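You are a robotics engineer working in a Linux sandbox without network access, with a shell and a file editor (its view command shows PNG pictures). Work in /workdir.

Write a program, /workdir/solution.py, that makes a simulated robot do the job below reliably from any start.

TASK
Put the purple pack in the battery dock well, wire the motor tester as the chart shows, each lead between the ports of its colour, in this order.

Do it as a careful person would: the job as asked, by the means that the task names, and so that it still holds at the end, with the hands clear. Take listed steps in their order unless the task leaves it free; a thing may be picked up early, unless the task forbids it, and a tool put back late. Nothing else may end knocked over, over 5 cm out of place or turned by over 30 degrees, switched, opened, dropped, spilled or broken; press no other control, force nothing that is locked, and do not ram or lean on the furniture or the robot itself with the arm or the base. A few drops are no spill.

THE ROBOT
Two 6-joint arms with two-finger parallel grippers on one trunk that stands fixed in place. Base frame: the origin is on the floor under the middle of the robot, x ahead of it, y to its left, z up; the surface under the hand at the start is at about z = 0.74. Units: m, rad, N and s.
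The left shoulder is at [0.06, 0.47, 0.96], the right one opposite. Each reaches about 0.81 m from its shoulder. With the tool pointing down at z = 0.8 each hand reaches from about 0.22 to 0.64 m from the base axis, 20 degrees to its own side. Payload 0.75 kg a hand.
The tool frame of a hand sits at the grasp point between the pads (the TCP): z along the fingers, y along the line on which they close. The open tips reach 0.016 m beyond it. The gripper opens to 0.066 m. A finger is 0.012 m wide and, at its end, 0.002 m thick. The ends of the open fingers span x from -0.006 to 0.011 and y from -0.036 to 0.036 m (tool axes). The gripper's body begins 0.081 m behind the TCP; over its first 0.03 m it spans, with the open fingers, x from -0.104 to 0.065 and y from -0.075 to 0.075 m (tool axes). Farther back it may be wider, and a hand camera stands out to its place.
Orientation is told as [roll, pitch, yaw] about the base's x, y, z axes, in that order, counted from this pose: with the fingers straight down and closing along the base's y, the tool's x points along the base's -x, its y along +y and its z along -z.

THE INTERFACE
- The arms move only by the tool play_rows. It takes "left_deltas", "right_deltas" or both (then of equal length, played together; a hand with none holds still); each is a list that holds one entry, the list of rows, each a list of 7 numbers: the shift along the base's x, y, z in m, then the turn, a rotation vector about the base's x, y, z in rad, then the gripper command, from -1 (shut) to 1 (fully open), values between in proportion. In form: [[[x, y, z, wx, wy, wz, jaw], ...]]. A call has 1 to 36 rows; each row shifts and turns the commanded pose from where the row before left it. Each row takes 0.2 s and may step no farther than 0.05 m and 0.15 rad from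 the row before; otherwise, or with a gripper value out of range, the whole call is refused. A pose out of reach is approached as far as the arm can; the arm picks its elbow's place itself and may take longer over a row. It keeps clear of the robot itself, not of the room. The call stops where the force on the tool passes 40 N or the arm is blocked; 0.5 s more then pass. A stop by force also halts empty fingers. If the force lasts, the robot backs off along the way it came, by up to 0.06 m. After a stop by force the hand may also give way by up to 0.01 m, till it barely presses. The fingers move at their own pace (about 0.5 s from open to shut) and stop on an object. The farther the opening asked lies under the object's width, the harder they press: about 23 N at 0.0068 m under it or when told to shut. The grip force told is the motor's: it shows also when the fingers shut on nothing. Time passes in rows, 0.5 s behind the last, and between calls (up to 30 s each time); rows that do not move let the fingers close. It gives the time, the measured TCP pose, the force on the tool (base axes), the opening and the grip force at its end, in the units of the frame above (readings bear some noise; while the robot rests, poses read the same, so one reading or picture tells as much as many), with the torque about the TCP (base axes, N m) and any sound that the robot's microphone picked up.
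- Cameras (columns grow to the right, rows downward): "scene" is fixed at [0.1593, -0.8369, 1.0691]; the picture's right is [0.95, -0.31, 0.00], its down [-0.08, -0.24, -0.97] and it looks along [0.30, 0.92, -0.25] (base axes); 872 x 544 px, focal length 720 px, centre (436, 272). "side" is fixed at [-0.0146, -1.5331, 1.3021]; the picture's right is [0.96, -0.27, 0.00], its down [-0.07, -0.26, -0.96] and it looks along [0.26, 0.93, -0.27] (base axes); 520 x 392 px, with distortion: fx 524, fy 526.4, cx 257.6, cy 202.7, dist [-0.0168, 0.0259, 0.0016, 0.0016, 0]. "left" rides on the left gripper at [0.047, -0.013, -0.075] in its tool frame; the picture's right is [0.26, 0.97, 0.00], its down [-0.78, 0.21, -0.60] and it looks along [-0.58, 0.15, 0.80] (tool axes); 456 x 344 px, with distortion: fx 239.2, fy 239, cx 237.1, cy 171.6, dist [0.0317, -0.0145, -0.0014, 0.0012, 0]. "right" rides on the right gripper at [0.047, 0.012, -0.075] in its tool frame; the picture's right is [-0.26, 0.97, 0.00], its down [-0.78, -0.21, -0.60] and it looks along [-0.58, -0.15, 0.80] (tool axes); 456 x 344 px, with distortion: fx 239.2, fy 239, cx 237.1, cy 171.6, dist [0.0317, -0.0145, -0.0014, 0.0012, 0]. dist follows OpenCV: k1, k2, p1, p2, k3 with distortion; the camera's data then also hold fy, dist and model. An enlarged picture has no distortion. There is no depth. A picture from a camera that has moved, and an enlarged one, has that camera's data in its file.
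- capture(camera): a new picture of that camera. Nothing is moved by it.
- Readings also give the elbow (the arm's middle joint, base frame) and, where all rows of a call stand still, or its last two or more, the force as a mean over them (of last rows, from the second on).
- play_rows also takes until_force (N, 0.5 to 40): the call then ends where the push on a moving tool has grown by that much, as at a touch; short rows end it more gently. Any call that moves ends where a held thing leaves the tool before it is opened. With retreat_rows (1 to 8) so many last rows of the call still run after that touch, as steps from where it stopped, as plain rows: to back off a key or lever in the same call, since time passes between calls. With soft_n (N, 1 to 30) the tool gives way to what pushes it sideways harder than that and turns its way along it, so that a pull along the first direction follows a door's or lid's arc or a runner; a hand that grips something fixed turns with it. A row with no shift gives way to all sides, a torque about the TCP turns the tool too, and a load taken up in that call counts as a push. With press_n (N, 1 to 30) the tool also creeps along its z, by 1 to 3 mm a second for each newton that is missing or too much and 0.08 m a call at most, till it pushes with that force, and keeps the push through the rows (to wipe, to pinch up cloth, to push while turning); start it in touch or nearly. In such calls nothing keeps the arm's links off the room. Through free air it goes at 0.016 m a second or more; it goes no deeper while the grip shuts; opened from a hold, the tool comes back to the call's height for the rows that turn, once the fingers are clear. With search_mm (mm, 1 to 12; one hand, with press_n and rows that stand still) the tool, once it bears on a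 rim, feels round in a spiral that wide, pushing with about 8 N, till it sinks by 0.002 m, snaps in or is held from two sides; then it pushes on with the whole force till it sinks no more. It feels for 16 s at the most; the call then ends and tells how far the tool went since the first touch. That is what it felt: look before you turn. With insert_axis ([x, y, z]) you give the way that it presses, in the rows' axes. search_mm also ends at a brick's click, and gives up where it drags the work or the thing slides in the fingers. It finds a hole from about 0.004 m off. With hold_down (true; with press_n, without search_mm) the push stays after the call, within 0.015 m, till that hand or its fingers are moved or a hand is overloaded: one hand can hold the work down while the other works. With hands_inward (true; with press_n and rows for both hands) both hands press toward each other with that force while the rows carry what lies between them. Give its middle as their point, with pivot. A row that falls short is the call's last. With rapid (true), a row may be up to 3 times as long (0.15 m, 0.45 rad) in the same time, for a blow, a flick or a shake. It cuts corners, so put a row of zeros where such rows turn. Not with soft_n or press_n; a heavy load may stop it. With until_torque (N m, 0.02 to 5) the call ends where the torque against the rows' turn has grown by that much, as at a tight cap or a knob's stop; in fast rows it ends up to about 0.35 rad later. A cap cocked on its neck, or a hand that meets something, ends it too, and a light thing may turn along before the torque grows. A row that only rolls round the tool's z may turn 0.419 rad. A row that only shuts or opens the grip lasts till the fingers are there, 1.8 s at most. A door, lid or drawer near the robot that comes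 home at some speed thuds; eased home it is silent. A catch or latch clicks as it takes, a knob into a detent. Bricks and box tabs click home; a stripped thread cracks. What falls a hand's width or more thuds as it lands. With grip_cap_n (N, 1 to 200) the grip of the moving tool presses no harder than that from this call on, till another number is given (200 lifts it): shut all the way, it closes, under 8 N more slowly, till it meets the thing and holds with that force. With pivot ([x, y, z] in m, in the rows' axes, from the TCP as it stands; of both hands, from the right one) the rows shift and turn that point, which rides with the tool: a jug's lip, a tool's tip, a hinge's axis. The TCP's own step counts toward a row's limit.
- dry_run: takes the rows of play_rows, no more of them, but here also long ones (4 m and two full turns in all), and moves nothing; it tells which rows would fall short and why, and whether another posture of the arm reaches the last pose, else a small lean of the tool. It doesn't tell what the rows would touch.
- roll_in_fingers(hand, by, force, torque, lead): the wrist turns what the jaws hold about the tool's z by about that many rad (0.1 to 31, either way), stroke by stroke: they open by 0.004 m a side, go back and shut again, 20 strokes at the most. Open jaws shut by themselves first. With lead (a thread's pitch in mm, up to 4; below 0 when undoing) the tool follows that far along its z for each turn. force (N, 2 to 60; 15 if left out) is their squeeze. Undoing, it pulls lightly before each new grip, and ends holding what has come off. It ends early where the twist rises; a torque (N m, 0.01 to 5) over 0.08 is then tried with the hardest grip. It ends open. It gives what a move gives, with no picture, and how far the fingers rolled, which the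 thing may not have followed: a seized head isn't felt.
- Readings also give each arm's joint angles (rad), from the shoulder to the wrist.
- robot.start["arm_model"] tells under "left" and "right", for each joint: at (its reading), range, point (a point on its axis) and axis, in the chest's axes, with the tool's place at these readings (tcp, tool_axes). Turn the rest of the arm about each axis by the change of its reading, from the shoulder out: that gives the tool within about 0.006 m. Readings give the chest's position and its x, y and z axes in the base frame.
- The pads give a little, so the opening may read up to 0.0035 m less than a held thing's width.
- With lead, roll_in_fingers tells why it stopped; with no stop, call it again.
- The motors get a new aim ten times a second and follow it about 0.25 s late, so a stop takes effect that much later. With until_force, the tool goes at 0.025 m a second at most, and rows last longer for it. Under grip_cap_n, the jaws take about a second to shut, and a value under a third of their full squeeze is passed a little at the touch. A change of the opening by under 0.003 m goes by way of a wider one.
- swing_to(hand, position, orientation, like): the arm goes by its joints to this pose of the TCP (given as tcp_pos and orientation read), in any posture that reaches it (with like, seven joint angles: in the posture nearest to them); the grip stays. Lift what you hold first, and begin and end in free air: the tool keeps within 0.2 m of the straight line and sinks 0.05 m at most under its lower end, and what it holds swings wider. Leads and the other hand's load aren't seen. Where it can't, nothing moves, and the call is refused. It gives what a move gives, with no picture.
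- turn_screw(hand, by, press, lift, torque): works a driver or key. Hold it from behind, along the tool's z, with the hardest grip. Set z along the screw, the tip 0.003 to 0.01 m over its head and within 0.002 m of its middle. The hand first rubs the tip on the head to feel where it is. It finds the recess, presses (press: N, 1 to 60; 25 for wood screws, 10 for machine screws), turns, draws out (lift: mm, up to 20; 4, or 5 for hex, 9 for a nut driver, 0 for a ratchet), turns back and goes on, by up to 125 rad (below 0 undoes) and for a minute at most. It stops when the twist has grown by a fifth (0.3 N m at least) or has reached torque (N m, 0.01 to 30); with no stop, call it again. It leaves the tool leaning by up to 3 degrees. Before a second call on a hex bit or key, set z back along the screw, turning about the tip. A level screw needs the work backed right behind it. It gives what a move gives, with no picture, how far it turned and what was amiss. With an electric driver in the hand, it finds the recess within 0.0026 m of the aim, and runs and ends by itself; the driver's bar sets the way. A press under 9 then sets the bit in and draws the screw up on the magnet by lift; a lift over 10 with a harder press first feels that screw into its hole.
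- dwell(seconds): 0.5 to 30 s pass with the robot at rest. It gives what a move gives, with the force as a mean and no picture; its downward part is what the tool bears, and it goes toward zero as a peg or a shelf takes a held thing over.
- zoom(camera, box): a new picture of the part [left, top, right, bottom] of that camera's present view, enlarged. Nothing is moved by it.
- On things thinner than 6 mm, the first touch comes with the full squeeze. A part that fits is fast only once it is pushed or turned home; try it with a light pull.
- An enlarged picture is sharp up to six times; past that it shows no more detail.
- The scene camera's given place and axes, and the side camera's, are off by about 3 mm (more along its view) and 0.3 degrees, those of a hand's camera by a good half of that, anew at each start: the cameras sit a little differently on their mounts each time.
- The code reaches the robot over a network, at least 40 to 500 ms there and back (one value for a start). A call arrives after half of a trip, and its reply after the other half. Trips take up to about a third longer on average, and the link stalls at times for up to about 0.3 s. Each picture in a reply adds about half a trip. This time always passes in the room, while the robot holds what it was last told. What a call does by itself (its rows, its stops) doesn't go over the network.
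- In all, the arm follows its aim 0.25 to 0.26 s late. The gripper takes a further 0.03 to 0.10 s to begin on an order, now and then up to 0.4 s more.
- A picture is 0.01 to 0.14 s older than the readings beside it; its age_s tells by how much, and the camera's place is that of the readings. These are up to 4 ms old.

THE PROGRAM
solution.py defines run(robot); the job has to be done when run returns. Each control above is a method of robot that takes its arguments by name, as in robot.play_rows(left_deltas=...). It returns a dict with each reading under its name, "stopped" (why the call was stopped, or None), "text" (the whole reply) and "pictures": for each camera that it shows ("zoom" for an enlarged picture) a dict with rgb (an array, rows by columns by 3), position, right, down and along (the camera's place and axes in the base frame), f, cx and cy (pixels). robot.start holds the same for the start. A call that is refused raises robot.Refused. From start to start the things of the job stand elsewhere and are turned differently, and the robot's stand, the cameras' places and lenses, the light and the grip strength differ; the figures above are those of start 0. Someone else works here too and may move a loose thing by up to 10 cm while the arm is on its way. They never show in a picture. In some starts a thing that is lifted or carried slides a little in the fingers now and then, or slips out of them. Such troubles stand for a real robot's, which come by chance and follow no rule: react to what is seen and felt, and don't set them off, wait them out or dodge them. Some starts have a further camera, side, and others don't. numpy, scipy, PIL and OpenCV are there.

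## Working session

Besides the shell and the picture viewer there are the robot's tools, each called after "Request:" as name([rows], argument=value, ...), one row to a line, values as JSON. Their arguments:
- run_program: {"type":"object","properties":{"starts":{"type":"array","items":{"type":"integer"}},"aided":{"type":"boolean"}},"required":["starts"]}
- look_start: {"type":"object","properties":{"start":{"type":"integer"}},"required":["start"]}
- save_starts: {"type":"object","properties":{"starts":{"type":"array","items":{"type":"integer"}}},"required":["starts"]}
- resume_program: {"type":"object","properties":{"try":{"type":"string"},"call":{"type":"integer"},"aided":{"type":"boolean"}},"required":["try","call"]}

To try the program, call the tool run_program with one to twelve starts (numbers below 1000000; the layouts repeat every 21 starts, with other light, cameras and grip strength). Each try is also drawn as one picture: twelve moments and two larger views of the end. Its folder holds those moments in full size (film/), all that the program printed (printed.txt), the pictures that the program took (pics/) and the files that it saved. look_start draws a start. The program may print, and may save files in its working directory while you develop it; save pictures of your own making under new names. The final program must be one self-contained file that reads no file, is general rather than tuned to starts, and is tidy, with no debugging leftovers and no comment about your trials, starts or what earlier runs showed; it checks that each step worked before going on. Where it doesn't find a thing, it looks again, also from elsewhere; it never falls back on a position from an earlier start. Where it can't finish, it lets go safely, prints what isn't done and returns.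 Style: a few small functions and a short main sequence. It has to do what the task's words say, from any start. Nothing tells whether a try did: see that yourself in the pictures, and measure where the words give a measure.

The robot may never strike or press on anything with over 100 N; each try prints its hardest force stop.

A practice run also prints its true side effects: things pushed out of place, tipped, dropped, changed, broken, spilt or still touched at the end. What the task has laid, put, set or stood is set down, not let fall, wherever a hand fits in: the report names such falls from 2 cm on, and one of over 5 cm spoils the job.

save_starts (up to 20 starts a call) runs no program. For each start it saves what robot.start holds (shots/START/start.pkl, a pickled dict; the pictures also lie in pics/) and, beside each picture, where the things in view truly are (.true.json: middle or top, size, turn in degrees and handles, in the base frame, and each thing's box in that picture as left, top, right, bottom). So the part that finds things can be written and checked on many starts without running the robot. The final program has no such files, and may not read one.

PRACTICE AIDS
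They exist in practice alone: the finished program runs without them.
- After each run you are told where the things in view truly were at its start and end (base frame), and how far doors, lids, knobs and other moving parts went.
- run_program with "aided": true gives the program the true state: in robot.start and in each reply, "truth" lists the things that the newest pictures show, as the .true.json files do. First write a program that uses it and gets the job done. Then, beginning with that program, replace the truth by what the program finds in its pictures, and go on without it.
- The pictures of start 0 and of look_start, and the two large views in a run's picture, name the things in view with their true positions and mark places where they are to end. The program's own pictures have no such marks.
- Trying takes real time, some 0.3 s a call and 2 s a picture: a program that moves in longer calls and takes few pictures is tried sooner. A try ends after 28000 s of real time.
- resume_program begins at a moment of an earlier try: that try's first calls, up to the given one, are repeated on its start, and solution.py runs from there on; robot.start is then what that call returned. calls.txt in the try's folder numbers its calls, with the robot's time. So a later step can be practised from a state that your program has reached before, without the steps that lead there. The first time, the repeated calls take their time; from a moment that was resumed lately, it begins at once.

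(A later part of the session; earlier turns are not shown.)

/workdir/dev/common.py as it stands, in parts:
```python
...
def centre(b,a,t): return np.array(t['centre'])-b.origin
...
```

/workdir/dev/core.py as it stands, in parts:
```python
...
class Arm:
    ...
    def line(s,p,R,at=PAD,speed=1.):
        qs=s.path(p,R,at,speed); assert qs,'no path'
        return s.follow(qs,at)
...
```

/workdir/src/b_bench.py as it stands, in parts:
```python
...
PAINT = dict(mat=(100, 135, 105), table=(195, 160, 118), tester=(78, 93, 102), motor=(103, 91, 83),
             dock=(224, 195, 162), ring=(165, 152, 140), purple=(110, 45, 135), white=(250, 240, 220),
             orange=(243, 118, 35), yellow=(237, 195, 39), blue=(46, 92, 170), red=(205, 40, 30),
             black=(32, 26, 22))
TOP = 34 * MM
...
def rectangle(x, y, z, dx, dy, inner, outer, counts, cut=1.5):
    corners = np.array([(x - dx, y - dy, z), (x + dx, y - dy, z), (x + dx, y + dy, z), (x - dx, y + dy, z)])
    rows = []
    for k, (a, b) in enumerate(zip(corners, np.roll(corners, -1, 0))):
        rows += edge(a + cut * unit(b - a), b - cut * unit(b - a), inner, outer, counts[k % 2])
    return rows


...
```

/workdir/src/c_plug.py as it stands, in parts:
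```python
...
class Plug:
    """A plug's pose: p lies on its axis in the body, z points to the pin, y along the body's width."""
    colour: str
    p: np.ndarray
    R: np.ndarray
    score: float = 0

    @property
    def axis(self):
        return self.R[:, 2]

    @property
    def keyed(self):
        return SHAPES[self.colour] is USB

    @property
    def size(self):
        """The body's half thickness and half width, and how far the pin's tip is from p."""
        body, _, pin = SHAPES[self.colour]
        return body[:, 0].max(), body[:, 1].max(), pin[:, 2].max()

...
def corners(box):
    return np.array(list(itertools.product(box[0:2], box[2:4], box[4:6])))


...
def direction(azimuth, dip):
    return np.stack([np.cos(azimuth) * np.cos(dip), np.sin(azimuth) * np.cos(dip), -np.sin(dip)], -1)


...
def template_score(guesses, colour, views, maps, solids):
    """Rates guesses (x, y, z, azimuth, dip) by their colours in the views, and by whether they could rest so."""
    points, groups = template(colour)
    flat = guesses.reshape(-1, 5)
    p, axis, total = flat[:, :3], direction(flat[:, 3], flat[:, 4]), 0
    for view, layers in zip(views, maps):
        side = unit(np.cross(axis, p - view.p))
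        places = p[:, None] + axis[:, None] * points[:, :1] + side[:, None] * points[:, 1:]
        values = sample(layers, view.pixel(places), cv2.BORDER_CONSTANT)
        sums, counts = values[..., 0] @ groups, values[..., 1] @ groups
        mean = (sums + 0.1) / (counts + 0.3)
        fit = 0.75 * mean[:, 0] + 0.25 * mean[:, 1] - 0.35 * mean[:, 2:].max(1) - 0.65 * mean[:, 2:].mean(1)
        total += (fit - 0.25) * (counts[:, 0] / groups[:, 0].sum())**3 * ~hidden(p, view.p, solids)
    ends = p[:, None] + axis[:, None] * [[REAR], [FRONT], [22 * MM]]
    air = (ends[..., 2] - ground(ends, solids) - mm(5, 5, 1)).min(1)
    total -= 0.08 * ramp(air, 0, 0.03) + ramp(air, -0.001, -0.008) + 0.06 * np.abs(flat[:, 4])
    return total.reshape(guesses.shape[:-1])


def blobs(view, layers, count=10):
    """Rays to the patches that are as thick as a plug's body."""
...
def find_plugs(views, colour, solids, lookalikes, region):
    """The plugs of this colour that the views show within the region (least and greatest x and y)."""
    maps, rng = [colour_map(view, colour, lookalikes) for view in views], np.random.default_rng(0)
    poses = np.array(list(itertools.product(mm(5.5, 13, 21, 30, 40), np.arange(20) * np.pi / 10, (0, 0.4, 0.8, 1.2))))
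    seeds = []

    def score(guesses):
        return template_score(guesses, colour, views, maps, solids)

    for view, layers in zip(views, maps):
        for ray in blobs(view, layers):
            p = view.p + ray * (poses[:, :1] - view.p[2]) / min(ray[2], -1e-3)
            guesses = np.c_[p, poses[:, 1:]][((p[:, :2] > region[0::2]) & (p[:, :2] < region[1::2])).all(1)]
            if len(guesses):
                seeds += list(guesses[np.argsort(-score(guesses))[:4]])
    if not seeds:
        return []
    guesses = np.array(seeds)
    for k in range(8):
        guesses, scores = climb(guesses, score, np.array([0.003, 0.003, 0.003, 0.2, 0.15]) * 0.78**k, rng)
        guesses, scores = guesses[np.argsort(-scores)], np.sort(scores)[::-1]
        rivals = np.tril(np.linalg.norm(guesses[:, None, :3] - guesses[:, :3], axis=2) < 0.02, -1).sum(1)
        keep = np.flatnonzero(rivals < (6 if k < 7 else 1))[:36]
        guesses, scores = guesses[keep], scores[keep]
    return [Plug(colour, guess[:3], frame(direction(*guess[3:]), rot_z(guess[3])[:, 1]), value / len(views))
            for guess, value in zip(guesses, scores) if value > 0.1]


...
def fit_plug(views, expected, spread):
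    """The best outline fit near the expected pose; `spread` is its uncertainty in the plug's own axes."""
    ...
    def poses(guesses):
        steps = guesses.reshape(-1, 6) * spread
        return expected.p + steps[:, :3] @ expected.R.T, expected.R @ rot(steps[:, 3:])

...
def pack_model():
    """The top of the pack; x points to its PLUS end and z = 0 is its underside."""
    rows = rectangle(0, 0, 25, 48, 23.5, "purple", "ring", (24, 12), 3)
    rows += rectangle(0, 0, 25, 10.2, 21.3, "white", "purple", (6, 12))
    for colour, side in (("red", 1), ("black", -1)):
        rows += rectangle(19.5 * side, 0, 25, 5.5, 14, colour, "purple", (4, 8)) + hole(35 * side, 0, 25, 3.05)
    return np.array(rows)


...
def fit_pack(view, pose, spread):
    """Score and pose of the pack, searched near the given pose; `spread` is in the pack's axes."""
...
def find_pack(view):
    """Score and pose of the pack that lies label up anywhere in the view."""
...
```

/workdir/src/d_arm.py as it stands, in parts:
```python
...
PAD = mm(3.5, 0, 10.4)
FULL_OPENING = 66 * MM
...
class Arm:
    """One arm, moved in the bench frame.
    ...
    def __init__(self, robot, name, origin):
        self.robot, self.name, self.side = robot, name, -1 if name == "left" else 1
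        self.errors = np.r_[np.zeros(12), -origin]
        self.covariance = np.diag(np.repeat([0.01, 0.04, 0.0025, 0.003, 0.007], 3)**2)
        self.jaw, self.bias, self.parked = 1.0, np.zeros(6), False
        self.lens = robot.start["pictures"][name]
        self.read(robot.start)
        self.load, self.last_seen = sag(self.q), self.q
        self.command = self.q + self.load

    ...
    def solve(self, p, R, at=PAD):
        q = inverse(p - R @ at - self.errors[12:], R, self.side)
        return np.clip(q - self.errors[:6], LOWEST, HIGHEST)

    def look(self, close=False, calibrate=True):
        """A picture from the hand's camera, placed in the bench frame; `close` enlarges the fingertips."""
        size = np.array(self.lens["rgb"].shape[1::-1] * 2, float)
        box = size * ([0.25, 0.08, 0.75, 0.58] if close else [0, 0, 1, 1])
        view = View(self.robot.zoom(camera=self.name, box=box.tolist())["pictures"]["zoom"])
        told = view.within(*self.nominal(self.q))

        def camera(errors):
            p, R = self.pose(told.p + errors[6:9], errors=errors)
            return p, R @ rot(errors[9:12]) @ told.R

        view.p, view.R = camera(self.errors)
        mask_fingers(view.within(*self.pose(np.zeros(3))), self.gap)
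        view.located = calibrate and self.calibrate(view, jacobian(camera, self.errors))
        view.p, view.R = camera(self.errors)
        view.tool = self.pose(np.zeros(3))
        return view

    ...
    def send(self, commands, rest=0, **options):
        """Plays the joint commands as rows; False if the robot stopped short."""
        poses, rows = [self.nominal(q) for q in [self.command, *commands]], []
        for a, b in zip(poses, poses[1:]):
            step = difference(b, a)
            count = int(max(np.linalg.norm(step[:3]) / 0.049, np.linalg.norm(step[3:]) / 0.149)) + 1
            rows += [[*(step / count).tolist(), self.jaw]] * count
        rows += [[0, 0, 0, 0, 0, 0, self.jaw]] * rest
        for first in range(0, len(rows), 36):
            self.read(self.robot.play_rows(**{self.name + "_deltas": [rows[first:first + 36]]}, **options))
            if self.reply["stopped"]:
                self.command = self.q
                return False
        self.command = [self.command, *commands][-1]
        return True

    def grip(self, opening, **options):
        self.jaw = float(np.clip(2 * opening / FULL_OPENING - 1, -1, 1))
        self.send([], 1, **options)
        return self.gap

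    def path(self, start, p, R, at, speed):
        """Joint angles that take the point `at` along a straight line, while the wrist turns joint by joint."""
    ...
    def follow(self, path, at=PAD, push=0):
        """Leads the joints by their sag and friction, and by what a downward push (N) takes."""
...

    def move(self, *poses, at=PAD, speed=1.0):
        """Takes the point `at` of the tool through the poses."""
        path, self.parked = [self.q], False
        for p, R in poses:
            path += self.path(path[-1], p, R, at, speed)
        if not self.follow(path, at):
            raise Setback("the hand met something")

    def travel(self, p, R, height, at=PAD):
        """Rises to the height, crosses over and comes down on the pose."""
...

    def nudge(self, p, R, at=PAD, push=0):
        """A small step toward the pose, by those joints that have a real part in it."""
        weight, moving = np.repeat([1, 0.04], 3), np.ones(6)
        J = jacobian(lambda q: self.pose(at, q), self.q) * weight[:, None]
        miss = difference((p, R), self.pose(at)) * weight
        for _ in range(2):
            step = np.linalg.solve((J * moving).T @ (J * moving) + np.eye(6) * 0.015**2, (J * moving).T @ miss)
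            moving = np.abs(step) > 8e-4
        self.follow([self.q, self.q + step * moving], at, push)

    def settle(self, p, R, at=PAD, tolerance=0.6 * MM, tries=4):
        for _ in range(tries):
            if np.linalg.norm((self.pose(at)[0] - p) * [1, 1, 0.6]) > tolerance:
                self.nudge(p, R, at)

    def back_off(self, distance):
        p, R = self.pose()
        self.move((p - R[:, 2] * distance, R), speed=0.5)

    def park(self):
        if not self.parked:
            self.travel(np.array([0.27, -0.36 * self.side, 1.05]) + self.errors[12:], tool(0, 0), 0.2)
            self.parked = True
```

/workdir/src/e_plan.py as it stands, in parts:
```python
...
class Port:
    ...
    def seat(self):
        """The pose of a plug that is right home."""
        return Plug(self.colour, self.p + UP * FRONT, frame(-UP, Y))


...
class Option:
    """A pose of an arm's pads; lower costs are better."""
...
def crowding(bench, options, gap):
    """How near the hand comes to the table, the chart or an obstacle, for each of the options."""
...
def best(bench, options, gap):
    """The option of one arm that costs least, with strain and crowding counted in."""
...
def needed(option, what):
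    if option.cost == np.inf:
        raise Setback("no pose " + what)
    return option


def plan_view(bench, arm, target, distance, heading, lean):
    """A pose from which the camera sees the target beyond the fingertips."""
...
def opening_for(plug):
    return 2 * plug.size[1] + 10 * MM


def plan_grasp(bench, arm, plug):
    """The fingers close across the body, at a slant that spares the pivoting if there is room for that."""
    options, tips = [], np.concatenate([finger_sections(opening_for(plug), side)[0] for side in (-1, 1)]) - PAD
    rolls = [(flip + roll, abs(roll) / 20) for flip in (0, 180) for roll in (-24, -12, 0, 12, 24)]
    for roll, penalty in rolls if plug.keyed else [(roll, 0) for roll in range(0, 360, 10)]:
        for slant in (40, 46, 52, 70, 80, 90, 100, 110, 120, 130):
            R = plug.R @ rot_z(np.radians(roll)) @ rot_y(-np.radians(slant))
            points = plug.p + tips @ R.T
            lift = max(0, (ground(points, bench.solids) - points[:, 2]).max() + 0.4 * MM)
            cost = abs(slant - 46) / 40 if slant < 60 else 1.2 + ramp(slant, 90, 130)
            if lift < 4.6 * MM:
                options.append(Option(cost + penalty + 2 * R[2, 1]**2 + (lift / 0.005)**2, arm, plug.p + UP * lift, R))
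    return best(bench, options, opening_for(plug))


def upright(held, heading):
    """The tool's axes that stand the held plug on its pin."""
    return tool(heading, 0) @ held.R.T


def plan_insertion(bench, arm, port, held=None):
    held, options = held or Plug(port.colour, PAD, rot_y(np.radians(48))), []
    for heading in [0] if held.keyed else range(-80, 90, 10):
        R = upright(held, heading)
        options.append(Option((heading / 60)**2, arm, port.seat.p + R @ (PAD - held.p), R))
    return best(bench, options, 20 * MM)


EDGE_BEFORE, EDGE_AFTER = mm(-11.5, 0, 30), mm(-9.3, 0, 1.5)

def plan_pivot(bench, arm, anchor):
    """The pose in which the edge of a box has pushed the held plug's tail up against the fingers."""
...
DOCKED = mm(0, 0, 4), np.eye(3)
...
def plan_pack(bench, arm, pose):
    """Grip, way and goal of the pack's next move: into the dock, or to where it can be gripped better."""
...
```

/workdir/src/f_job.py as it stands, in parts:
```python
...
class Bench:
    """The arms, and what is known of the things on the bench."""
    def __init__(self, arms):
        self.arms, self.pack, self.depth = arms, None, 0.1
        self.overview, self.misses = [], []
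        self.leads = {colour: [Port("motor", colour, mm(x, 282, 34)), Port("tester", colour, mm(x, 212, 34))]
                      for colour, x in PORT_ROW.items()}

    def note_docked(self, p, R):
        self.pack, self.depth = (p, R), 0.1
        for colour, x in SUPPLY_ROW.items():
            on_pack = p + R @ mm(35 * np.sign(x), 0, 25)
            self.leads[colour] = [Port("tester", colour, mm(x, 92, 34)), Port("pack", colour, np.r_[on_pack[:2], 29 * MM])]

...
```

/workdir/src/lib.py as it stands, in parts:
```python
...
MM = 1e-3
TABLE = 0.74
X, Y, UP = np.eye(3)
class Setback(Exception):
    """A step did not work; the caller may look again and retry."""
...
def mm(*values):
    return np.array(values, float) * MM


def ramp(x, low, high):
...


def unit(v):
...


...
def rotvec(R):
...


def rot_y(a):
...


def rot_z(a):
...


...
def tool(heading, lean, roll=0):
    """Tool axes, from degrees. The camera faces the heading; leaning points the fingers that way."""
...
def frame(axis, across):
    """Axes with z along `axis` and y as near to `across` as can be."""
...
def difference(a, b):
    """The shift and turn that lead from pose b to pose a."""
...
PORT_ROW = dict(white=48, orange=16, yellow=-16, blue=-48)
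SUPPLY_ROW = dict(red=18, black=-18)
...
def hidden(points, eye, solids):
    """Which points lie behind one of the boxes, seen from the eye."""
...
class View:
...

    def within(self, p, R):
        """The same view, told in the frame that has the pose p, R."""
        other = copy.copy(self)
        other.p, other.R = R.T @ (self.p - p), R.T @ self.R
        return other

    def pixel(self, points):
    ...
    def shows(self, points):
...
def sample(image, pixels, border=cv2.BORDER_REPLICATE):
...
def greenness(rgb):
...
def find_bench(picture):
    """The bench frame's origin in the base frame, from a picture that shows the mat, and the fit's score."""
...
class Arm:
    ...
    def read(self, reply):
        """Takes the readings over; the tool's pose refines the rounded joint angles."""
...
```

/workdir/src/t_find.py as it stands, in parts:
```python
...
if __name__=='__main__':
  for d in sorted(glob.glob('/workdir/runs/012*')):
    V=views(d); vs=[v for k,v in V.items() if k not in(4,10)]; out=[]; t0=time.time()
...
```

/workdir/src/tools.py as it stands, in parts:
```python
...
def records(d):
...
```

View /workdir/v/a.png

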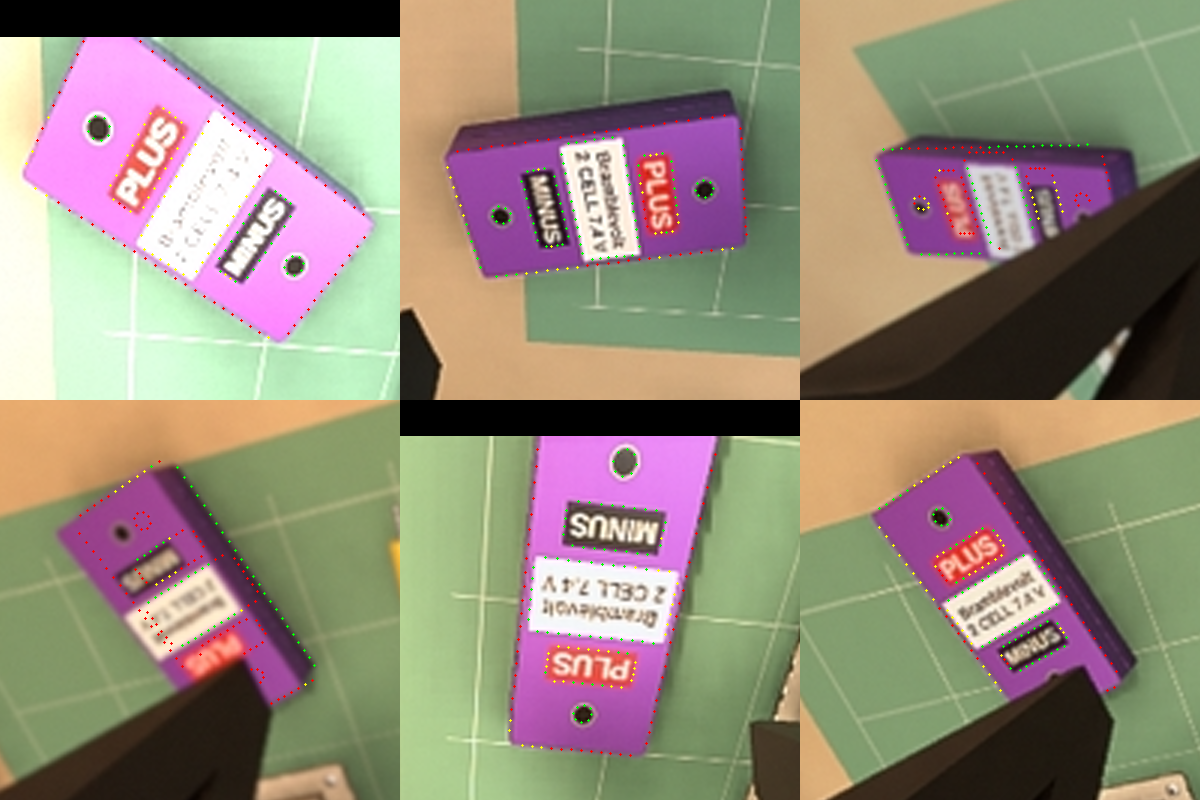

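```bash
cd /workdir/src; python3 - <<'E'
s=open('b_bench.py').read()
s=s.replace("purple=(110, 45, 135), white=(250, 240, 220),\n             orange","purple=(150, 58, 165), white=(250, 240, 220),\n             orange").replace("black=(32, 26, 22))","black=(32, 26, 22), shade=(70, 30, 80))")
open('b_bench.py','w').write(s)
s=open('c_plug.py').read()
s=s.replace('''    rows = rectangle(0, 0, 25, 48, 23.5, "purple", "ring", (24, 12), 3)
    rows += rectangle(0, 0, 25, 10.2, 21.3, "white", "purple", (6, 12))
''','''    rows = rectangle(0, 0, 25, 10.2, 21.3, "white", "purple", (6, 16))
    for beside in ("mat", "shade"):
        rows += rectangle(0, 0, 25, 48, 23.5, "purple", beside, (20, 10), 3)
''').replace('''colour, "purple", (4, 8))''','''colour, "purple", (4, 12))''')
open('c_plug.py','w').write(s)
E
python3 t_pack.py
```

```text
21 |   7 [-15 -56  -7] -152 t3 |  46 [ 0  1 -1] -0 t0 |  20 [4 3 5] 44 t4 |  68 [0 1 0] -0 t1 0.3s
23 |   6 [-34 -10   1] 7 t1 |  71 [0 0 0] 0 t1 |  33 [ 5 11  4] 11 t5 | 100 [ 0  0 -1] 0 t0 0.3s
26 | none |  29 [-1 -1  2] -1 t1 |  17 [-88  84  -7] 108 t0 |  47 [ 0 -1  1] -1 t1 0.3s
28 |   5 [10 22  2] 39 t1 |  36 [0 0 0] -1 t1 |   6 [-50  26   5] 178 t2 |  56 [0 0 0] -0 t1 0.3s
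29 |   8 [-20  -4   2] -0 t1 |  40 [-2  1  1] 0 t1 |  29 [-1  0  0] -2 t1 |  68 [0 1 0] -0 t0 0.3s
33 |   5 [-3  4  4] -175 t3 |  45 [-1  1  1] 0 t2 |  48 [ 58  52 -10] 117 t15 |  53 [-1  1  1] 1 t1 0.3s
35 |   1 [-30   5   1] -152 t0 |  77 [0 1 0] 0 t0 |  11 [-19  -4   0] 10 t0 |  84 [ 0  0 -1] 0 t0 0.3s
38 |   5 [ -3 -13   3] -24 t1 |  51 [-1 -1  1] -1 t1 |  25 [-8  6  4] -3 t1 |  78 [ 0  0 -1] -1 t0 0.3s
```

```bash
cd /workdir/src; python3 - <<'E'
from tools import *
print([r['r'].keys() for r in records('012_21') if r['kind']=='call' and r['name']=='zoom'][0])
s=open('d_arm.py').read()
a=s.index('    def move('); b=s.index('    def nudge(')
s=s[:a]+'''    def move(self, *poses, at=PAD, speed=1.0):
        """Takes the point `at` of the tool through the poses."""
        path, self.parked = [self.q], False
        for p, R in poses:
            path += self.path(path[-1], p, R, at, speed)
        if not self.follow(path, at):
            raise Setback("the hand met something")

'''+s[b:]
s=s[:s.index('    def park(')]+'\n'
s=s.replace('''    def grip(self, opening, **options):
        self.jaw = float(np.clip(2 * opening / FULL_OPENING - 1, -1, 1))
        self.send([], 1, **options)
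        return self.gap
''','''    def grip(self, opening, **options):
        self.opening = opening
        self.send([], 1, **options)
''').replace("self.jaw, self.bias, self.parked = 1.0,","self.opening, self.bias, self.parked = FULL_OPENING,")
s=s.replace('''[self.command, *commands]], []
''','''[self.command, *commands]], []
        jaw = float(2 * self.opening / FULL_OPENING - 1)
''').replace("self.jaw]]","jaw]]")
open('d_arm.py','w').write(s)
s=open('c_plug.py').read()
s=s.replace("value / len(views))\n            for guess, value in zip(guesses, scores) if value > 0.1]","value)\n            for guess, value in zip(guesses, scores) if value > 0.12]")
s=s.replace('''    @property
    def slant(self):''','''    def within(self, p, R):
        return Plug(self.colour, R.T @ (self.p - p), R.T @ self.R, self.score)

    @property
    def slant(self):''')
open('c_plug.py','w').write(s)

s=open('e_plan.py').read()
s=s.replace('''def plan_grasp(bench, arm, plug):''','''def plan_grasp(bench, arm, plug, loyalty=0):''')
s=s.replace('''            if lift < 4.6 * MM:
''','''            cost += loyalty and loyalty * np.linalg.norm(rotvec(R @ arm.pose()[1].T))
            if lift < 4.6 * MM:
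''')
s=s.replace('''EDGE_BEFORE, EDGE_AFTER =''','''def plan_release(bench, arm, held, spots, azimuth):
    """A pose that lays the held plug on one of the spots (cost, place), pointing about that way."""
    options = []
    for (cost, spot), spin, dip in itertools.product(spots, range(-150, 181, 30), (0, 15, 30, 45, 60)):
        axis = direction(azimuth + np.radians(spin), np.radians(dip))
        R = frame(axis, np.cross(axis, UP)) @ held.R.T
        p = spot + UP * max(10 * MM, 3 * MM - held.size[2] * axis[2]) + R @ (PAD - held.p)
        options.append(Option(cost + abs(spin) / 90 + (dip / 35)**2, arm, p, R))
    return best(bench, options, opening_for(held))


EDGE_BEFORE, EDGE_AFTER =''')
open('e_plan.py','w').write(s)

s=open('f_job.py').read().rstrip('\n')
s=s.replace("self.overview, self.misses = [], []","self.overview, self.misses, self.rng = [], [], np.random.default_rng(0)")
s+='''

    def lookalikes(self, colour):
        """The corners of the fixed things that might be taken for a plug of this colour."""
        boxes = [mm(-27, 27, 312, 407, 0, 52), mm(140, 400, -400, 600, 0, 1), mm(-58, 58, -32, 32, 0, 29)]
        if colour in PORT_ROW:
            boxes += [mm(PORT_ROW[colour] - 10, PORT_ROW[colour] + 10, y - 16, y + 16, 34, 34) for y in (187, 307)]
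        else:
            boxes += [mm(SUPPLY_ROW[colour] - 9, SUPPLY_ROW[colour] + 9, 102, 134, 34, 34)]
        boxes += dict(black=[mm(-58, -34, 86, 166, 34, 34)], white=[mm(-68, 68, -42, 42, 0, 16)]).get(colour, [])
        return [corners(box) for box in boxes]

    def loose_plugs(self, views, colour, centre, reach):
        """The plugs that the views show near the centre, but for those that are in."""
        region = np.repeat(centre[:2], 2) + reach * np.array([-1, 1, -1, 1])
        seats = [port.seat.p for port in self.leads[colour] if port.filled]
        plugs = find_plugs(views, colour, self.solids, self.lookalikes(colour), region)
        return [plug for plug in plugs if all(np.linalg.norm(plug.p - seat - UP * 0.01) > 0.03 for seat in seats)]


def travel(bench, arm, p, R, at=PAD, least=0.06):
    """Parks the other arm, then goes to the pose, crossing over no lower than is safe."""
    for other in bench.arms:
        if other is not arm:
            park(bench, other)
    cross(bench, arm, p, R, at, least)


def cross(bench, arm, p, R, at, least):
    here, axes = arm.pose(at)
    for height in np.arange(least, 0.25, 0.025):
        rise, fall = ((np.r_[point[:2], max(point[2], height)], turn) for point, turn in ((here, axes), (p, R)))
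        way = arm.path(arm.solve(*rise, at), *fall, at, 0.5)
        if crowding(bench, [Option(0, arm, *arm.pose(PAD, q)) for q in way], max(arm.opening, arm.gap)).max() < 1.5:
            break
    stops = [pose for pose, end in ((rise, here), (fall, p)) if pose[0][2] > end[2] + 5 * MM]
    arm.move(*stops, (p, R), at=at)


def park(bench, arm):
    if not arm.parked:
        cross(bench, arm, np.array([0.27, -0.36 * arm.side, 1.02]) + arm.errors[12:], tool(0, 0), PAD, 0.15)
        arm.parked = True


def look_at(bench, arm, target, distance, heading, lean):
    pose = needed(plan_view(bench, arm, target, distance, heading, lean), "to look from")
    arm.opening = FULL_OPENING
    travel(bench, arm, pose.p, pose.R)
    return arm.look()


# Where each hand looks to cover its half of the bench: x, y, distance, heading and lean.
SURVEY = dict(left=[(-60, 250, 220, -10, 0), (-30, 250, 120, 5, 42), (-170, 110, 190, -40, 0), (-170, 260, 200, -90, -10),
                    (-170, 440, 210, -90, -10), (-160, 380, 190, 60, -20)],
              right=[(-60, 40, 220, 10, 0), (-30, 50, 120, 0, 42), (-170, 50, 200, 80, -10), (-170, -130, 210, 90, -10),
                     (20, -120, 200, 20, 0)])


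def survey(bench, arm, vary=0):
    """Takes the overview of one half afresh; the pictures also calibrate the arm."""
    bench.overview = [view for view in bench.overview if view.arm is not arm]
    for x, y, distance, heading, lean in SURVEY[arm.name] + vary * bench.rng.uniform(-1, 1, 5) * [40, 40, 20, 35, 8]:
        bench.overview.append(look_at(bench, arm, mm(x, y, 0), distance * MM, heading, lean))


'''
s=s.replace("view.arm is not arm","view.hand != arm.name")
open('f_job.py','w').write(s)
s=open('d_arm.py').read()
s=s.replace("view.tool = self.pose(np.zeros(3))","view.hand, view.tool = self.name, self.pose(np.zeros(3))")
open('d_arm.py','w').write(s)
E
cat > g_pack.py <<'E'
# ---------------------------------------------------------------- docking the pack

def sight_pack(bench, arm):
    """The pack's pose, from a view aimed at the place where it was last seen."""
    score, pose = max(map(find_pack, bench.overview), key=lambda found: found[0])
    for heading in (20, 80, -30) if score else ():
        bench.depth = max(0.1, pose[0][0] + 0.055)
        view = look_at(bench, arm, pose[0] + UP * 0.025, 0.13, heading, 5)
        score, seen = find_pack(view)
        if score > 40 and np.linalg.norm(seen[0] - pose[0]) < 0.03:
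            bench.overview.append(view)
            return seen
        pose = seen or pose
    raise Setback("the pack is not in sight")


def track_pack(arm, pose):
    score, pose = fit_pack(arm.look(), pose, np.r_[mm(2, 2, 2), 0.03, 0.05, 0.03])
    if score < 22:
        raise Setback("the pack is not where it was")
    return pose


def is_docked(pose):
    miss = difference(pose, DOCKED)
    return bool(np.all(np.abs(miss) < np.r_[mm(4, 4, 3), 0.07, 0.05, 0.07]))


def check_pack_grip(arm):
    if not 42 * MM < arm.gap < 49 * MM:
        raise Setback("the pack is not between the fingers")


def grasp_pack(bench, arm, pose, pad, axes):
    arm.opening = FULL_OPENING
    for height in (0.065, 0.025):
        travel(bench, arm, pose[0] + pose[1] @ pad + UP * height, pose[1] @ axes, least=height)
        pose = track_pack(arm, pose)
    p, R = pose[0] + pose[1] @ pad, pose[1] @ axes
    arm.move((p + UP * 5 * MM, R), speed=0.4)
    arm.nudge(p, R)
    arm.settle(p, R, tolerance=1.2 * MM)
    arm.grip(0, grip_cap_n=200)
    check_pack_grip(arm)


def lower_pack(arm, goal, pad, axes):
    """Measures the pack in the fingers and lowers it till it stands on the goal; off a rim it lifts and tries anew."""
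    at, turn = PAD - axes.T @ pad, axes.T
    for shift in mm((0, 0, 0), (0, 0, 0), (1.5, 0, 0), (-1.5, 0, 0), (0, 1.5, 0), (0, -1.5, 0)):
        check_pack_grip(arm)
        pose = track_pack(arm, (arm.pose(at)[0], arm.pose()[1] @ turn))
        p, R = arm.pose(np.zeros(3))
        at, turn = R.T @ (pose[0] - p), R.T @ pose[1]
        p, R = goal[0] + shift, goal[1] @ turn.T
        arm.nudge(p + UP * 17 * MM, R, at)
        arm.settle(p + UP * 15 * MM, R, at)
        for height, push in ((11, 0.001), (7, 0.5), (3, 0.5), (0, 1), (-2, 2)):
            arm.nudge(p + UP * max(height * MM, arm.pose(at)[0][2] - p[2] - 5 * MM), R, at, push)
        if arm.pose(at)[0][2] < p[2] + 2.5 * MM:
            return
        arm.move((p + UP * 19 * MM, R), at=at, speed=0.3)
    raise Setback("the pack does not go down")


def release_pack(arm):
    arm.nudge(*arm.pose(), push=0.001)
    arm.grip(FULL_OPENING)
    p, R = arm.pose()
    arm.move((p + UP * 0.05, R), speed=0.5)


def move_pack(bench, arm, pose):
    cost, grip, way, goal = plan_pack(bench, arm, pose)
    if cost == np.inf:
        raise Setback("no way to carry the pack")
    grasp_pack(bench, arm, pose, *grip)
    bench.overview = []
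    arm.move(*[(p + R @ grip[0], R @ grip[1]) for p, R in way], speed=0.7)
    lower_pack(arm, goal, *grip)
    release_pack(arm)
    bench.overview = [arm.look()]


def put_pack_down(arm):
    """After a setback: lowers the pack, if it is still held, till something bears it."""
    if arm.opening == 0:
        for _ in range(12 * (arm.gap > 0.03)):
            p, R = arm.pose()
            arm.nudge(p - UP * 3 * MM, R, push=1)
            if arm.pose()[0][2] > p[2] - 0.7 * MM:
                break
        release_pack(arm)


def dock_pack(bench):
    arm = bench.arms[1]
    for attempt in range(8):
        try:
            if not bench.overview:
                survey(bench, arm, vary=attempt > 0)
            pose = sight_pack(bench, arm)
            if is_docked(pose):
                bench.note_docked(*pose)
                return True
            move_pack(bench, arm, pose)
        except Setback as setback:
            print("pack:", setback)
            put_pack_down(arm)
            bench.overview = []
    return False


E
cat > h_leads.py <<'E'
# ---------------------------------------------------------------- picking up a plug

MIDDLE = mm(-120, 170, 0)
SLANTS = 37, 55


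def clutter(views, places):
    """How little of the bare mat the views show at these places, from 0 to 1."""
    seen = np.array([view.shows(places) for view in views])
    bare = np.array([sample(greenness(view.rgb), view.pixel(places)) for view in views])
    return 1 - ((bare * seen).sum(0) / (seen.sum(0) + 0.01)).mean()


def choose_plug(bench, views, plugs, wanted):
    """The plug and arm that promise the best grasp; the wanted arm is preferred."""
    beside = mm(*itertools.product((-17, -13, -9, 9, 13, 17), (-6, 0, 6)))
    choices = []
    for plug in plugs[:4]:
        places = plug.p + beside @ [unit(np.cross(plug.axis, UP)), plug.axis]
        misses = sum(np.linalg.norm(plug.p - place) < 0.02 for place in bench.misses)
        cost = 4 * clutter(views, places) + 2 * misses + 5 * ramp(plug.score / plugs[0].score, 0.5, 0.1)
        choices += [(cost + plan_grasp(bench, arm, plug).cost + 3.5 * (arm is not wanted), arm, plug) for arm in bench.arms]
    cost, arm, plug = min(choices, key=lambda choice: choice[0], default=(np.inf, None, None))
    if cost == np.inf:
        raise Setback("no plug within reach" if plugs else "no plug in sight")
    return arm, plug


def follow_plug(bench, views, plug, reach):
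    """The plug found anew in close views."""
    found = bench.loose_plugs(views, plug.colour, plug.p, reach)
    plug = max(found, key=lambda other: other.score - 3 * np.linalg.norm(other.p - plug.p), default=None)
    if plug is None or plug.score < 0.22 * len(views):
        raise Setback("the plug is not where it was")
    return plug


def heading_of(R):
    return np.degrees(np.arctan2(-R[0, 1], R[1, 1]))


def grasp_plug(bench, arm, plug):
    """Closes in with a look at each stage and shuts the fingers; gives the plug's likely pose in them."""
    bench.misses.append(plug.p)
    heading = heading_of(needed(plan_grasp(bench, arm, plug), "to grasp from").R)
    views = [look_at(bench, arm, plug.p, 0.1, heading - 65 * np.sign(heading - 25 * arm.side), 0)]
    plug = follow_plug(bench, views, plug, 0.12)
    arm.opening = opening_for(plug)
    for distance, loyalty in ((0.055, 0), (0.02, 1)):
        grasp = needed(plan_grasp(bench, arm, plug, loyalty), "to grasp from")
        travel(bench, arm, grasp.p - grasp.R[:, 2] * distance, grasp.R, least=grasp.p[2] + 0.7 * distance)
        views.append(arm.look(close=distance < 0.03))
        plug = follow_plug(bench, views, plug, 0.025)
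        plug = fit_plug(views, plug, np.r_[mm(1, 1, 1.5), 0.06, 0.06, 0.4 if plug.keyed else 0.01])
    grasp = needed(plan_grasp(bench, arm, plug, 4), "to grasp from")
    arm.move((grasp.p - grasp.R[:, 2] * 8 * MM, grasp.R), speed=0.5)
    arm.settle(grasp.p - grasp.R[:, 2] * 5 * MM, grasp.R, tolerance=1.5 * MM)
    arm.nudge(grasp.p, grasp.R)
    arm.settle(grasp.p, grasp.R, tolerance=1.2 * MM, tries=2)
    held = plug.within(*arm.pose(np.zeros(3)))
    arm.grip(0, grip_cap_n=200)
    return Plug(plug.colour, held.p * [1, 0, 1], rot_y(np.radians(held.slant)))


def measure_held(arm, held, play=0.15):
    """The plug's pose in the fingers, from a close view; `play` is how far it may have turned in them."""
    if not -3 * MM < arm.gap - 2 * held.size[1] < 0.2 * MM:
        raise Setback("the plug is not squarely between the fingers")
    view = arm.look(close=True)
    view = view.within(*view.tool)
    view.free = np.ones_like(view.free)
    expected = Plug(held.colour, held.p * [1, 0, 1], rot_y(np.radians(held.slant)))
    held = fit_plug([view], expected, np.r_[mm(2, 1, 3), 0.02, play, 0.04])
    if held.score < 0.28:
        raise Setback("the plug cannot be made out in the fingers")
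    if not -6 * MM < (PAD - held.p) @ held.axis < 5 * MM:
        raise Setback("the plug is held too near its end")
    held.eye = view.p
    return held


def pivot(bench, arm, held, anchor):
    """Lowers the loosely held plug's tail onto a box's edge, which tips it toward the fingers' line."""
    pose = needed(plan_pivot(bench, arm, anchor), "to pivot in")
    edge = pose.p + pose.R @ (EDGE_AFTER + mm(0, 0, 5) - PAD), pose.R
    travel(bench, arm, *edge, at=EDGE_BEFORE, least=0.05)
    arm.look()
    arm.settle(*edge, EDGE_BEFORE - mm(0, 0, 4), tolerance=1.2 * MM)
    arm.grip(0, grip_cap_n=8)
    for share in np.linspace(0.3, 1, 7):
        arm.nudge(*edge, EDGE_BEFORE + (EDGE_AFTER - EDGE_BEFORE) * share, push=0.001)
    arm.grip(0, grip_cap_n=200)
    arm.move(*[(edge[0] + pose.R @ mm(x, 0, -z), pose.R) for x, z in ((8, 1), (20, 40))], at=EDGE_AFTER, speed=0.5)
    turn = rot_y(np.radians(50 - held.slant))
    return measure_held(arm, Plug(held.colour, PAD + turn @ (held.p - PAD), turn @ held.R), 0.25)


def lay_down(bench, arm, held, spots, azimuth):
    pose = needed(plan_release(bench, arm, held, spots, azimuth), "to lay the plug down in")
    travel(bench, arm, pose.p + UP * 0.012, pose.R, least=0.07)
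    arm.move((pose.p, pose.R), speed=0.3)
    arm.grip(opening_for(held))
    arm.back_off(0.05)
    return pose.p * [1, 1, 0]


def hand_over(bench, arm, held):
    """Lays the plug on a bare spot that both arms reach."""
    patch = mm(*itertools.product(range(-24, 25, 8), range(-30, 31, 10), [0]))
    places = [np.array([x, arm.side * y, TABLE]) + arm.errors[12:] for x in (0.3, 0.33, 0.36, 0.39) for y in (0.02, 0.07)]
    spots = [(6 * clutter(bench.overview, place + patch) - 8 * arm.side * place[1], place * [1, 1, 0]) for place in places]
    return lay_down(bench, arm, held, sorted(spots, key=lambda spot: spot[0])[:3], arm.side * np.pi / 2)


# ---------------------------------------------------------------- plugging in

def find_hole(arm, port, held, heading):
    """Dips the pin into the port. A miss shows where the tip truly is: on the box's top."""
    for shift in mm((0, 0), (0, 0), (1.2, 0), (-1.2, 0), (0, 1.2), (0, -1.2), (2.2, 0), (-2.2, 0)):
        p, R = port.p + rot_z(np.radians(heading)) @ np.r_[shift, 0], upright(held, heading)
        arm.nudge(p + UP * 4 * MM, R, held.tip)
        arm.settle(p + UP * 2.5 * MM, R, held.tip, tolerance=0.5 * MM)
        for depth, push in ((3, 1), (5, 2)):
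            arm.nudge(p - UP * depth * MM, R, held.tip, push)
        if arm.pose(held.tip)[0][2] < p[2] - 2.5 * MM:
            return held
        held = measure_held(arm, held, 0.06)
        tip, R = arm.pose(held.tip)
        ray = held.tip - held.eye
        held.p = held.p + ray * np.clip((p[2] - tip[2]) / (R[2] @ ray), -0.03, 0.03)
        arm.nudge(np.r_[tip[:2], p[2] + 4 * MM], R, held.tip)
    raise Setback("the pin does not find the port")


def press_home(arm, port, held, heading):
    """Pushes harder step by step till the plug snaps in."""
    R, force = upright(held, heading), 3
    for _ in range(24):
        before = arm.pose(held.tip)[0][2]
        arm.nudge(np.r_[port.p[:2], before - 2 * MM], R, held.tip, force)
        sunk = before - arm.pose(held.tip)[0][2]
        if arm.reply.get("heard") or force > 21:
            break
        force = force + 2.5 if sunk < MM else max(force - 2, 1) if sunk > 3 * MM else force
    arm.nudge(np.r_[port.p[:2], arm.pose(held.tip)[0][2] - MM], R, held.tip, force)
    arm.nudge(*arm.pose(), push=0.001)


def is_seated(view, port):
    plug = fit_plug([view], port.seat, np.r_[mm(0.4, 0.4, 3), 0.02, 0.02, 0.03])
    return plug.score > 0.25 and abs(plug.p[2] - port.seat.p[2]) < 1.6 * MM


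def insert(bench, arm, port, held):
    heading = heading_of(needed(plan_insertion(bench, arm, port, held), "to plug in from").R)
    travel(bench, arm, port.p + UP * 0.02, upright(held, heading), at=held.tip, least=0.055)
    arm.look()
    held = measure_held(arm, held)
    arm.move((port.p + UP * 7 * MM, upright(held, heading)), at=held.tip, speed=0.4)
    held = find_hole(arm, port, measure_held(arm, held, 0.05), heading)
    press_home(arm, port, held, heading)
    arm.grip(2 * held.size[1] + 7 * MM)
    arm.back_off(0.045)
    port.filled = is_seated(arm.look(close=True), port)
    if not port.filled:
        raise Setback("the plug is not right home")


# ---------------------------------------------------------------- wiring

def search(bench, arm, colour, around, attempt):
    """Views and loose plugs: near the given place, or else anywhere on the bench."""
    if around is not None:
        spin = attempt and bench.rng.uniform(-30, 30)
        views = [look_at(bench, arm, around, 0.17, heading + spin, 0) for heading in (70 * arm.side, 0)]
        return views, bench.loose_plugs(views, colour, around, 0.2)
    for other in bench.arms:
        if attempt or sum(view.hand == other.name for view in bench.overview) < 4:
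            survey(bench, other, vary=attempt > 0)
    return bench.overview, bench.loose_plugs(bench.overview, colour, MIDDLE, 0.5)


def plug_in(bench, arm, port, anchor, rest, attempt):
    """Brings a loose plug of the port's colour into it; the lead's other end is at `anchor` if it is in."""
    around = None if anchor is None else (2 * rest + anchor * [1, 1, 0]) / 3
    for _ in range(3):
        taker, plug = choose_plug(bench, *search(bench, arm, port.colour, around, attempt), arm)
        bench.held = taker, grasp_plug(bench, taker, plug)
        taker.move((taker.pose()[0] + UP * 0.035, taker.pose()[1]), speed=0.6)
        held = measure_held(*bench.held)
        if taker is arm:
            break
        around = hand_over(bench, taker, held)
    for _ in range(2):
        if held.slant > SLANTS[1]:
            held = pivot(bench, arm, held, anchor)
        bench.held = arm, held
    if not SLANTS[0] < held.slant < SLANTS[1] + 2:
        raise Setback("the plug sits askew in the fingers")
    if anchor is None:
        travel(bench, arm, rest + UP * 0.21, tool(-30 * arm.side, 20), least=0.21)
    insert(bench, arm, port, held)


def let_go(bench, rest):
    """After a setback: lays a held plug down, and opens the fingers."""
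    for arm in bench.arms:
        if arm.opening == 0:
            try:
                if arm.gap > 3 * MM:
                    arm.move((arm.pose()[0] + UP * 0.025, arm.pose()[1]), speed=0.4)
                    lay_down(bench, arm, bench.held[1], [(0, rest)], np.pi + 0.6 * arm.side)
            except Setback as setback:
                print("letting go:", setback)
            arm.grip(0.03, grip_cap_n=200)


def wire(bench, colour):
    ports = bench.leads[colour]
    arm = min(bench.arms, key=lambda arm: sum(plan_insertion(bench, arm, port).cost for port in ports))
    ports.sort(key=lambda port: arm.side * port.p[1])
    rest = np.array([-0.16, ports[0].p[1] - 0.085 * arm.side, 0])
    setbacks = 0
    while setbacks < 8 and not all(port.filled for port in ports):
        port = next(port for port in ports if not port.filled)
        anchor = next((port.p + UP * 0.033 for port in ports if port.filled), None)
        try:
            plug_in(bench, arm, port, anchor, rest, setbacks)
        except Setback as setback:
            print(f"{colour} lead, {port.name} port:", setback)
            let_go(bench, rest)
            setbacks += 1
    return all(port.filled for port in ports)


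def start_up(robot):
    origin, _ = find_bench(robot.start["pictures"]["scene"])
    return Bench([Arm(robot, name, origin) for name in ("left", "right")])


def run(robot):
    bench = start_up(robot)
    if dock_pack(bench):
        for colour in bench.leads:
            wire(bench, colour)
    for arm in bench.arms:
        park(bench, arm)
E
python3 t_find.py
```

```text
dict_keys(['stopped', '1.01 times; it has an f, cx and cy of its own'])
21 27s white: 3.26(3mm 3d) 3.16(2mm 7d) 2.22[-70,274,9] 1.86[-71,223,10] | orange: 2.48(1mm 2d) 1.61(2mm 3d) 0.48[-2,-256,4] 0.47[-66,586,31] | yellow: 4.86(2mm 3d) 2.15(3mm 19d) 1.50[-84,-9,9] 1.02[-115,-149,6]
   blue: 2.55(1mm 9d) 1.84(1mm 3d) 0.36[-111,282,5] 0.34[-43,327,25] | red: 2.69[-241,182,7] 1.50(2mm 1d) 0.75[-78,592,21] 0.64[-241,227,11] | black: 2.07[-218,86,5] 1.06[-227,-137,9] 0.86[-70,579,10] 0.48[-60,555,21]
23 24s white: 3.27(3mm 5d) 2.61(2mm 8d) 1.99[-70,274,8] 1.90[-70,77,7] | orange: 4.76(2mm 3d) 2.05(2mm 0d) 1.08[-155,287,5] 0.93(26mm 176d) | yellow: 4.65(3mm 1d) 2.67(2mm 19d) 2.22[-126,97,6] 2.12[-120,15,5]
   blue: 4.82(2mm 3d) 2.71(3mm 3d) 1.64[-92,256,6] 1.37(25mm 174d) | red: 3.41[-200,301,8] 1.31(3mm 10d) 0.97[-198,318,29] 0.78[-198,372,5] | black: 1.63[-242,-75,7] 1.46[-242,149,7] 0.92[-70,577,12] 0.49[-283,185,45]
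26 25s white: 2.83(1mm 4d) 2.83(3mm 4d) 1.92[-70,276,8] 1.45[-70,82,8] | orange: 3.04(1mm 6d) 1.71(3mm 1d) 0.71[-2,-259,5] 0.61[-66,580,34] | yellow: 4.74(2mm 5d) 4.67(2mm 12d) 2.14[-111,13,4] 1.51[-102,68,4]
   blue: 4.73(2mm 1d) 2.64(3mm 2d) 1.59[-125,256,4] 0.68[-107,336,5] | red: 3.48[-219,249,7] 2.01(2mm 6d) 0.92[-68,583,20] 0.75[-80,609,25] | black: 2.38[-224,47,6] 0.95[-69,577,11] 0.75[-256,-173,7] 0.32[-297,261,5]
28 24s white: 4.75(4mm 3d) 3.30(2mm 3d) 2.34[-70,274,8] 1.73[-71,222,10] | orange: 4.61(1mm 2d) 2.04(1mm 6d) 1.50[-159,329,4] 1.34[-155,243,5] | yellow: 4.41(3mm 4d) 2.61(2mm 15d) 2.39[-93,29,5] 1.97[-75,-56,3]
   blue: 5.55(2mm 4d) 2.18(3mm 3d) 1.49[-87,297,5] 0.97[-84,340,8] | red: 3.50[-206,223,7] 2.78(1mm 10d) 1.15[-167,309,4] 0.96[-149,344,5] | black: 1.73[-257,43,4] 0.99[-228,-177,7] 0.86[-72,576,12] 0.58[-299,250,4]
29 32s white: 3.52(5mm 5d) 2.70(2mm 6d) 1.58[-71,274,10] 1.41[-30,-124,25] | orange: 2.84(1mm 5d) 2.42(2mm 9d) 1.13[-200,361,8] 0.96[-200,247,5] | yellow: 4.36(4mm 3d) 2.72(2mm 17d) 2.11[-116,39,5] 2.08[-114,60,6]
   blue: 4.79(2mm 1d) 2.77(1mm 12d) 1.69[-128,248,6] 1.38[-123,307,5] | red: 2.95[-231,324,7] 1.53(5mm 8d) 0.82[-187,382,4] 0.70[-149,490,6] | black: 2.07[-81,25,6] 0.94[-69,577,12] 0.43[-48,572,14] 0.34[-70,596,40]
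33 38s white: 2.63(2mm 7d) 1.94[-71,278,9] 1.84(2mm 9d) 1.73[-69,228,8] | orange: 4.73(2mm 2d) 1.98(2mm 2d) 1.41[-140,304,5] 0.78[-150,456,25] | yellow: 5.13(2mm 5d) 2.74(3mm 12d) 2.58[-74,-19,6] 1.94[-76,-43,5]
   blue: 4.88(3mm 2d) 2.60(2mm 6d) 1.69[-89,299,6] 1.68[-89,250,5] | red: 4.01[-103,327,7] 1.30(2mm 15d) 1.18[-108,375,4] 1.11[48,-120,20] | black: 2.23[-237,42,6] 0.89[-68,578,11] 0.48[-211,-173,8] 0.44[-297,246,6]
35 37s white: 4.71(4mm 5d) 4.00(2mm 3d) 2.10[-70,278,8] 1.60[-72,223,11] | orange: 3.93(1mm 2d) 2.09(3mm 4d) 1.05[-189,267,8] 0.79[-184,406,24] | yellow: 4.65(4mm 1d) 2.82(2mm 16d) 2.26[-110,106,4] 2.18[-113,14,5]
   blue: 4.83(1mm 2d) 2.72(5mm 2d) 1.67[-110,272,5] 0.91[-110,372,5] | red: 4.83[-145,309,7] 2.70(2mm 11d) 1.31[-132,344,6] 1.23[-123,372,4] | black: 1.34[-230,-134,7] 0.98[-261,91,5] 0.93[-69,577,11] 0.47[-296,249,7]
38 35s white: 2.25(3mm 7d) 1.50[-71,276,8] 0.92[-36,-109,25] 0.89[-69,76,7] | orange: 4.50(2mm 6d) 3.13(1mm 7d) 1.08[-130,144,5] 0.77[-96,289,6] | yellow: 3.77(3mm 9d) 1.43[-97,12,5] 0.72(13mm 162d)
   blue: 5.34(1mm 5d) 2.74(3mm 3d) 1.27[-125,297,6] 0.77[-125,454,18] | red: 1.42(3mm 8d) 1.27[-267,125,8] 0.85[-68,582,21] 0.78[-262,299,9] | black: 2.41[-157,26,5] 0.94[-69,574,13] 0.36[-66,95,23] 0.33[-281,190,43]
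```

```bash
cd /workdir/src; python3 - <<'E'
s=open('c_plug.py').read()
s=s.replace('''    """Rates guesses (x, y, z, azimuth, dip) by their colours in the views, and by whether they could rest so."""''','''    """Rates guesses (x, y, z, azimuth, dip) by their colours in the views that show them, and by how they rest."""''')
s=s.replace("direction(flat[:, 3], flat[:, 4]), 0\n","direction(flat[:, 3], flat[:, 4]), 0\n    seen = 0.15 * len(views)\n")
s=s.replace('''        total += (fit - 0.25) * (counts[:, 0] / groups[:, 0].sum())**3 * ~hidden(p, view.p, solids)
''','''        weight = (counts[:, 0] / groups[:, 0].sum())**3 * ~hidden(p, view.p, solids)
        total, seen = total + (fit - 0.25) * weight, seen + weight
''')
s=s.replace("    return total.reshape(guesses.shape[:-1])\n\n\ndef blobs","    return (total / seen).reshape(guesses.shape[:-1])\n\n\ndef blobs")
s=s.replace("    seen = 0.15 * len(views)\n","    seen = 0.2 * np.sqrt(len(views))\n")
open('c_plug.py','w').write(s)
s=open('t_find.py').read().replace("glob.glob('/workdir/runs/012*')):","glob.glob('/workdir/runs/012*'))[1::2]:").replace("[:4]:","[:3]:")
open('t_find.py','w').write(s)
E
python3 t_find.py
```

```text
23 39s white: 0.58(3mm 9d) 0.56(3mm 5d) 0.30[-24,-133,25] | orange: 0.62(2mm 2d) 0.55(2mm 1d) 0.21[-62,591,30] | yellow: 0.61(3mm 1d) 0.58(1mm 15d) 0.30[-126,96,6]
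   blue: 0.63(1mm 3d) 0.59(3mm 3d) 0.19(23mm 167d) | red: 0.60[-201,301,8] 0.50(3mm 9d) 0.27[-69,585,20] | black: 0.40[-243,-76,6] 0.32[-242,150,6] 0.30[-56,578,12]
28 34s white: 0.62(4mm 4d) 0.59(2mm 3d) 0.35[33,-105,26] | orange: 0.60(1mm 2d) 0.56(1mm 5d) 0.24[-158,324,5] | yellow: 0.58(3mm 5d) 0.56(1mm 14d) 0.28[-93,29,4]
   blue: 0.64(2mm 5d) 0.55(3mm 2d) 0.19[-87,298,5] | red: 0.62[-206,223,8] 0.60(2mm 8d) 0.22[-73,583,21] | black: 0.33[-72,576,12] 0.28[-257,44,4] 0.27[-228,-177,7]
33 35s white: 0.56(3mm 5d) 0.40(2mm 10d) 0.29[61,-110,26] | orange: 0.62(1mm 2d) 0.55(3mm 3d) 0.19[-150,459,21] | yellow: 0.59(4mm 11d) 0.58(2mm 4d) 0.29[-74,-18,6]
   blue: 0.64(2mm 3d) 0.56(3mm 5d) 0.22[-90,299,7] | red: 0.60[-103,327,7] 0.49(2mm 17d) 0.32[-70,582,21] | black: 0.34[-237,42,6] 0.33[-68,578,12] 0.18[-283,196,40]
38 37s white: 0.40(3mm 7d) 0.23[-36,-108,26] 0.19[-71,276,9] | orange: 0.59(2mm 4d) 0.55(1mm 5d) 0.25[-65,584,32] | yellow: 0.49(3mm 9d) 0.16[-97,12,5] 0.16(12mm 163d)
   blue: 0.62(1mm 2d) 0.59(3mm 1d) 0.17[-125,298,6] | red: 0.50(3mm 5d) 0.48[-267,125,8] 0.32[-68,583,21] | black: 0.35[-69,573,14] 0.31[-157,26,5] 0.19[-281,191,42]
```

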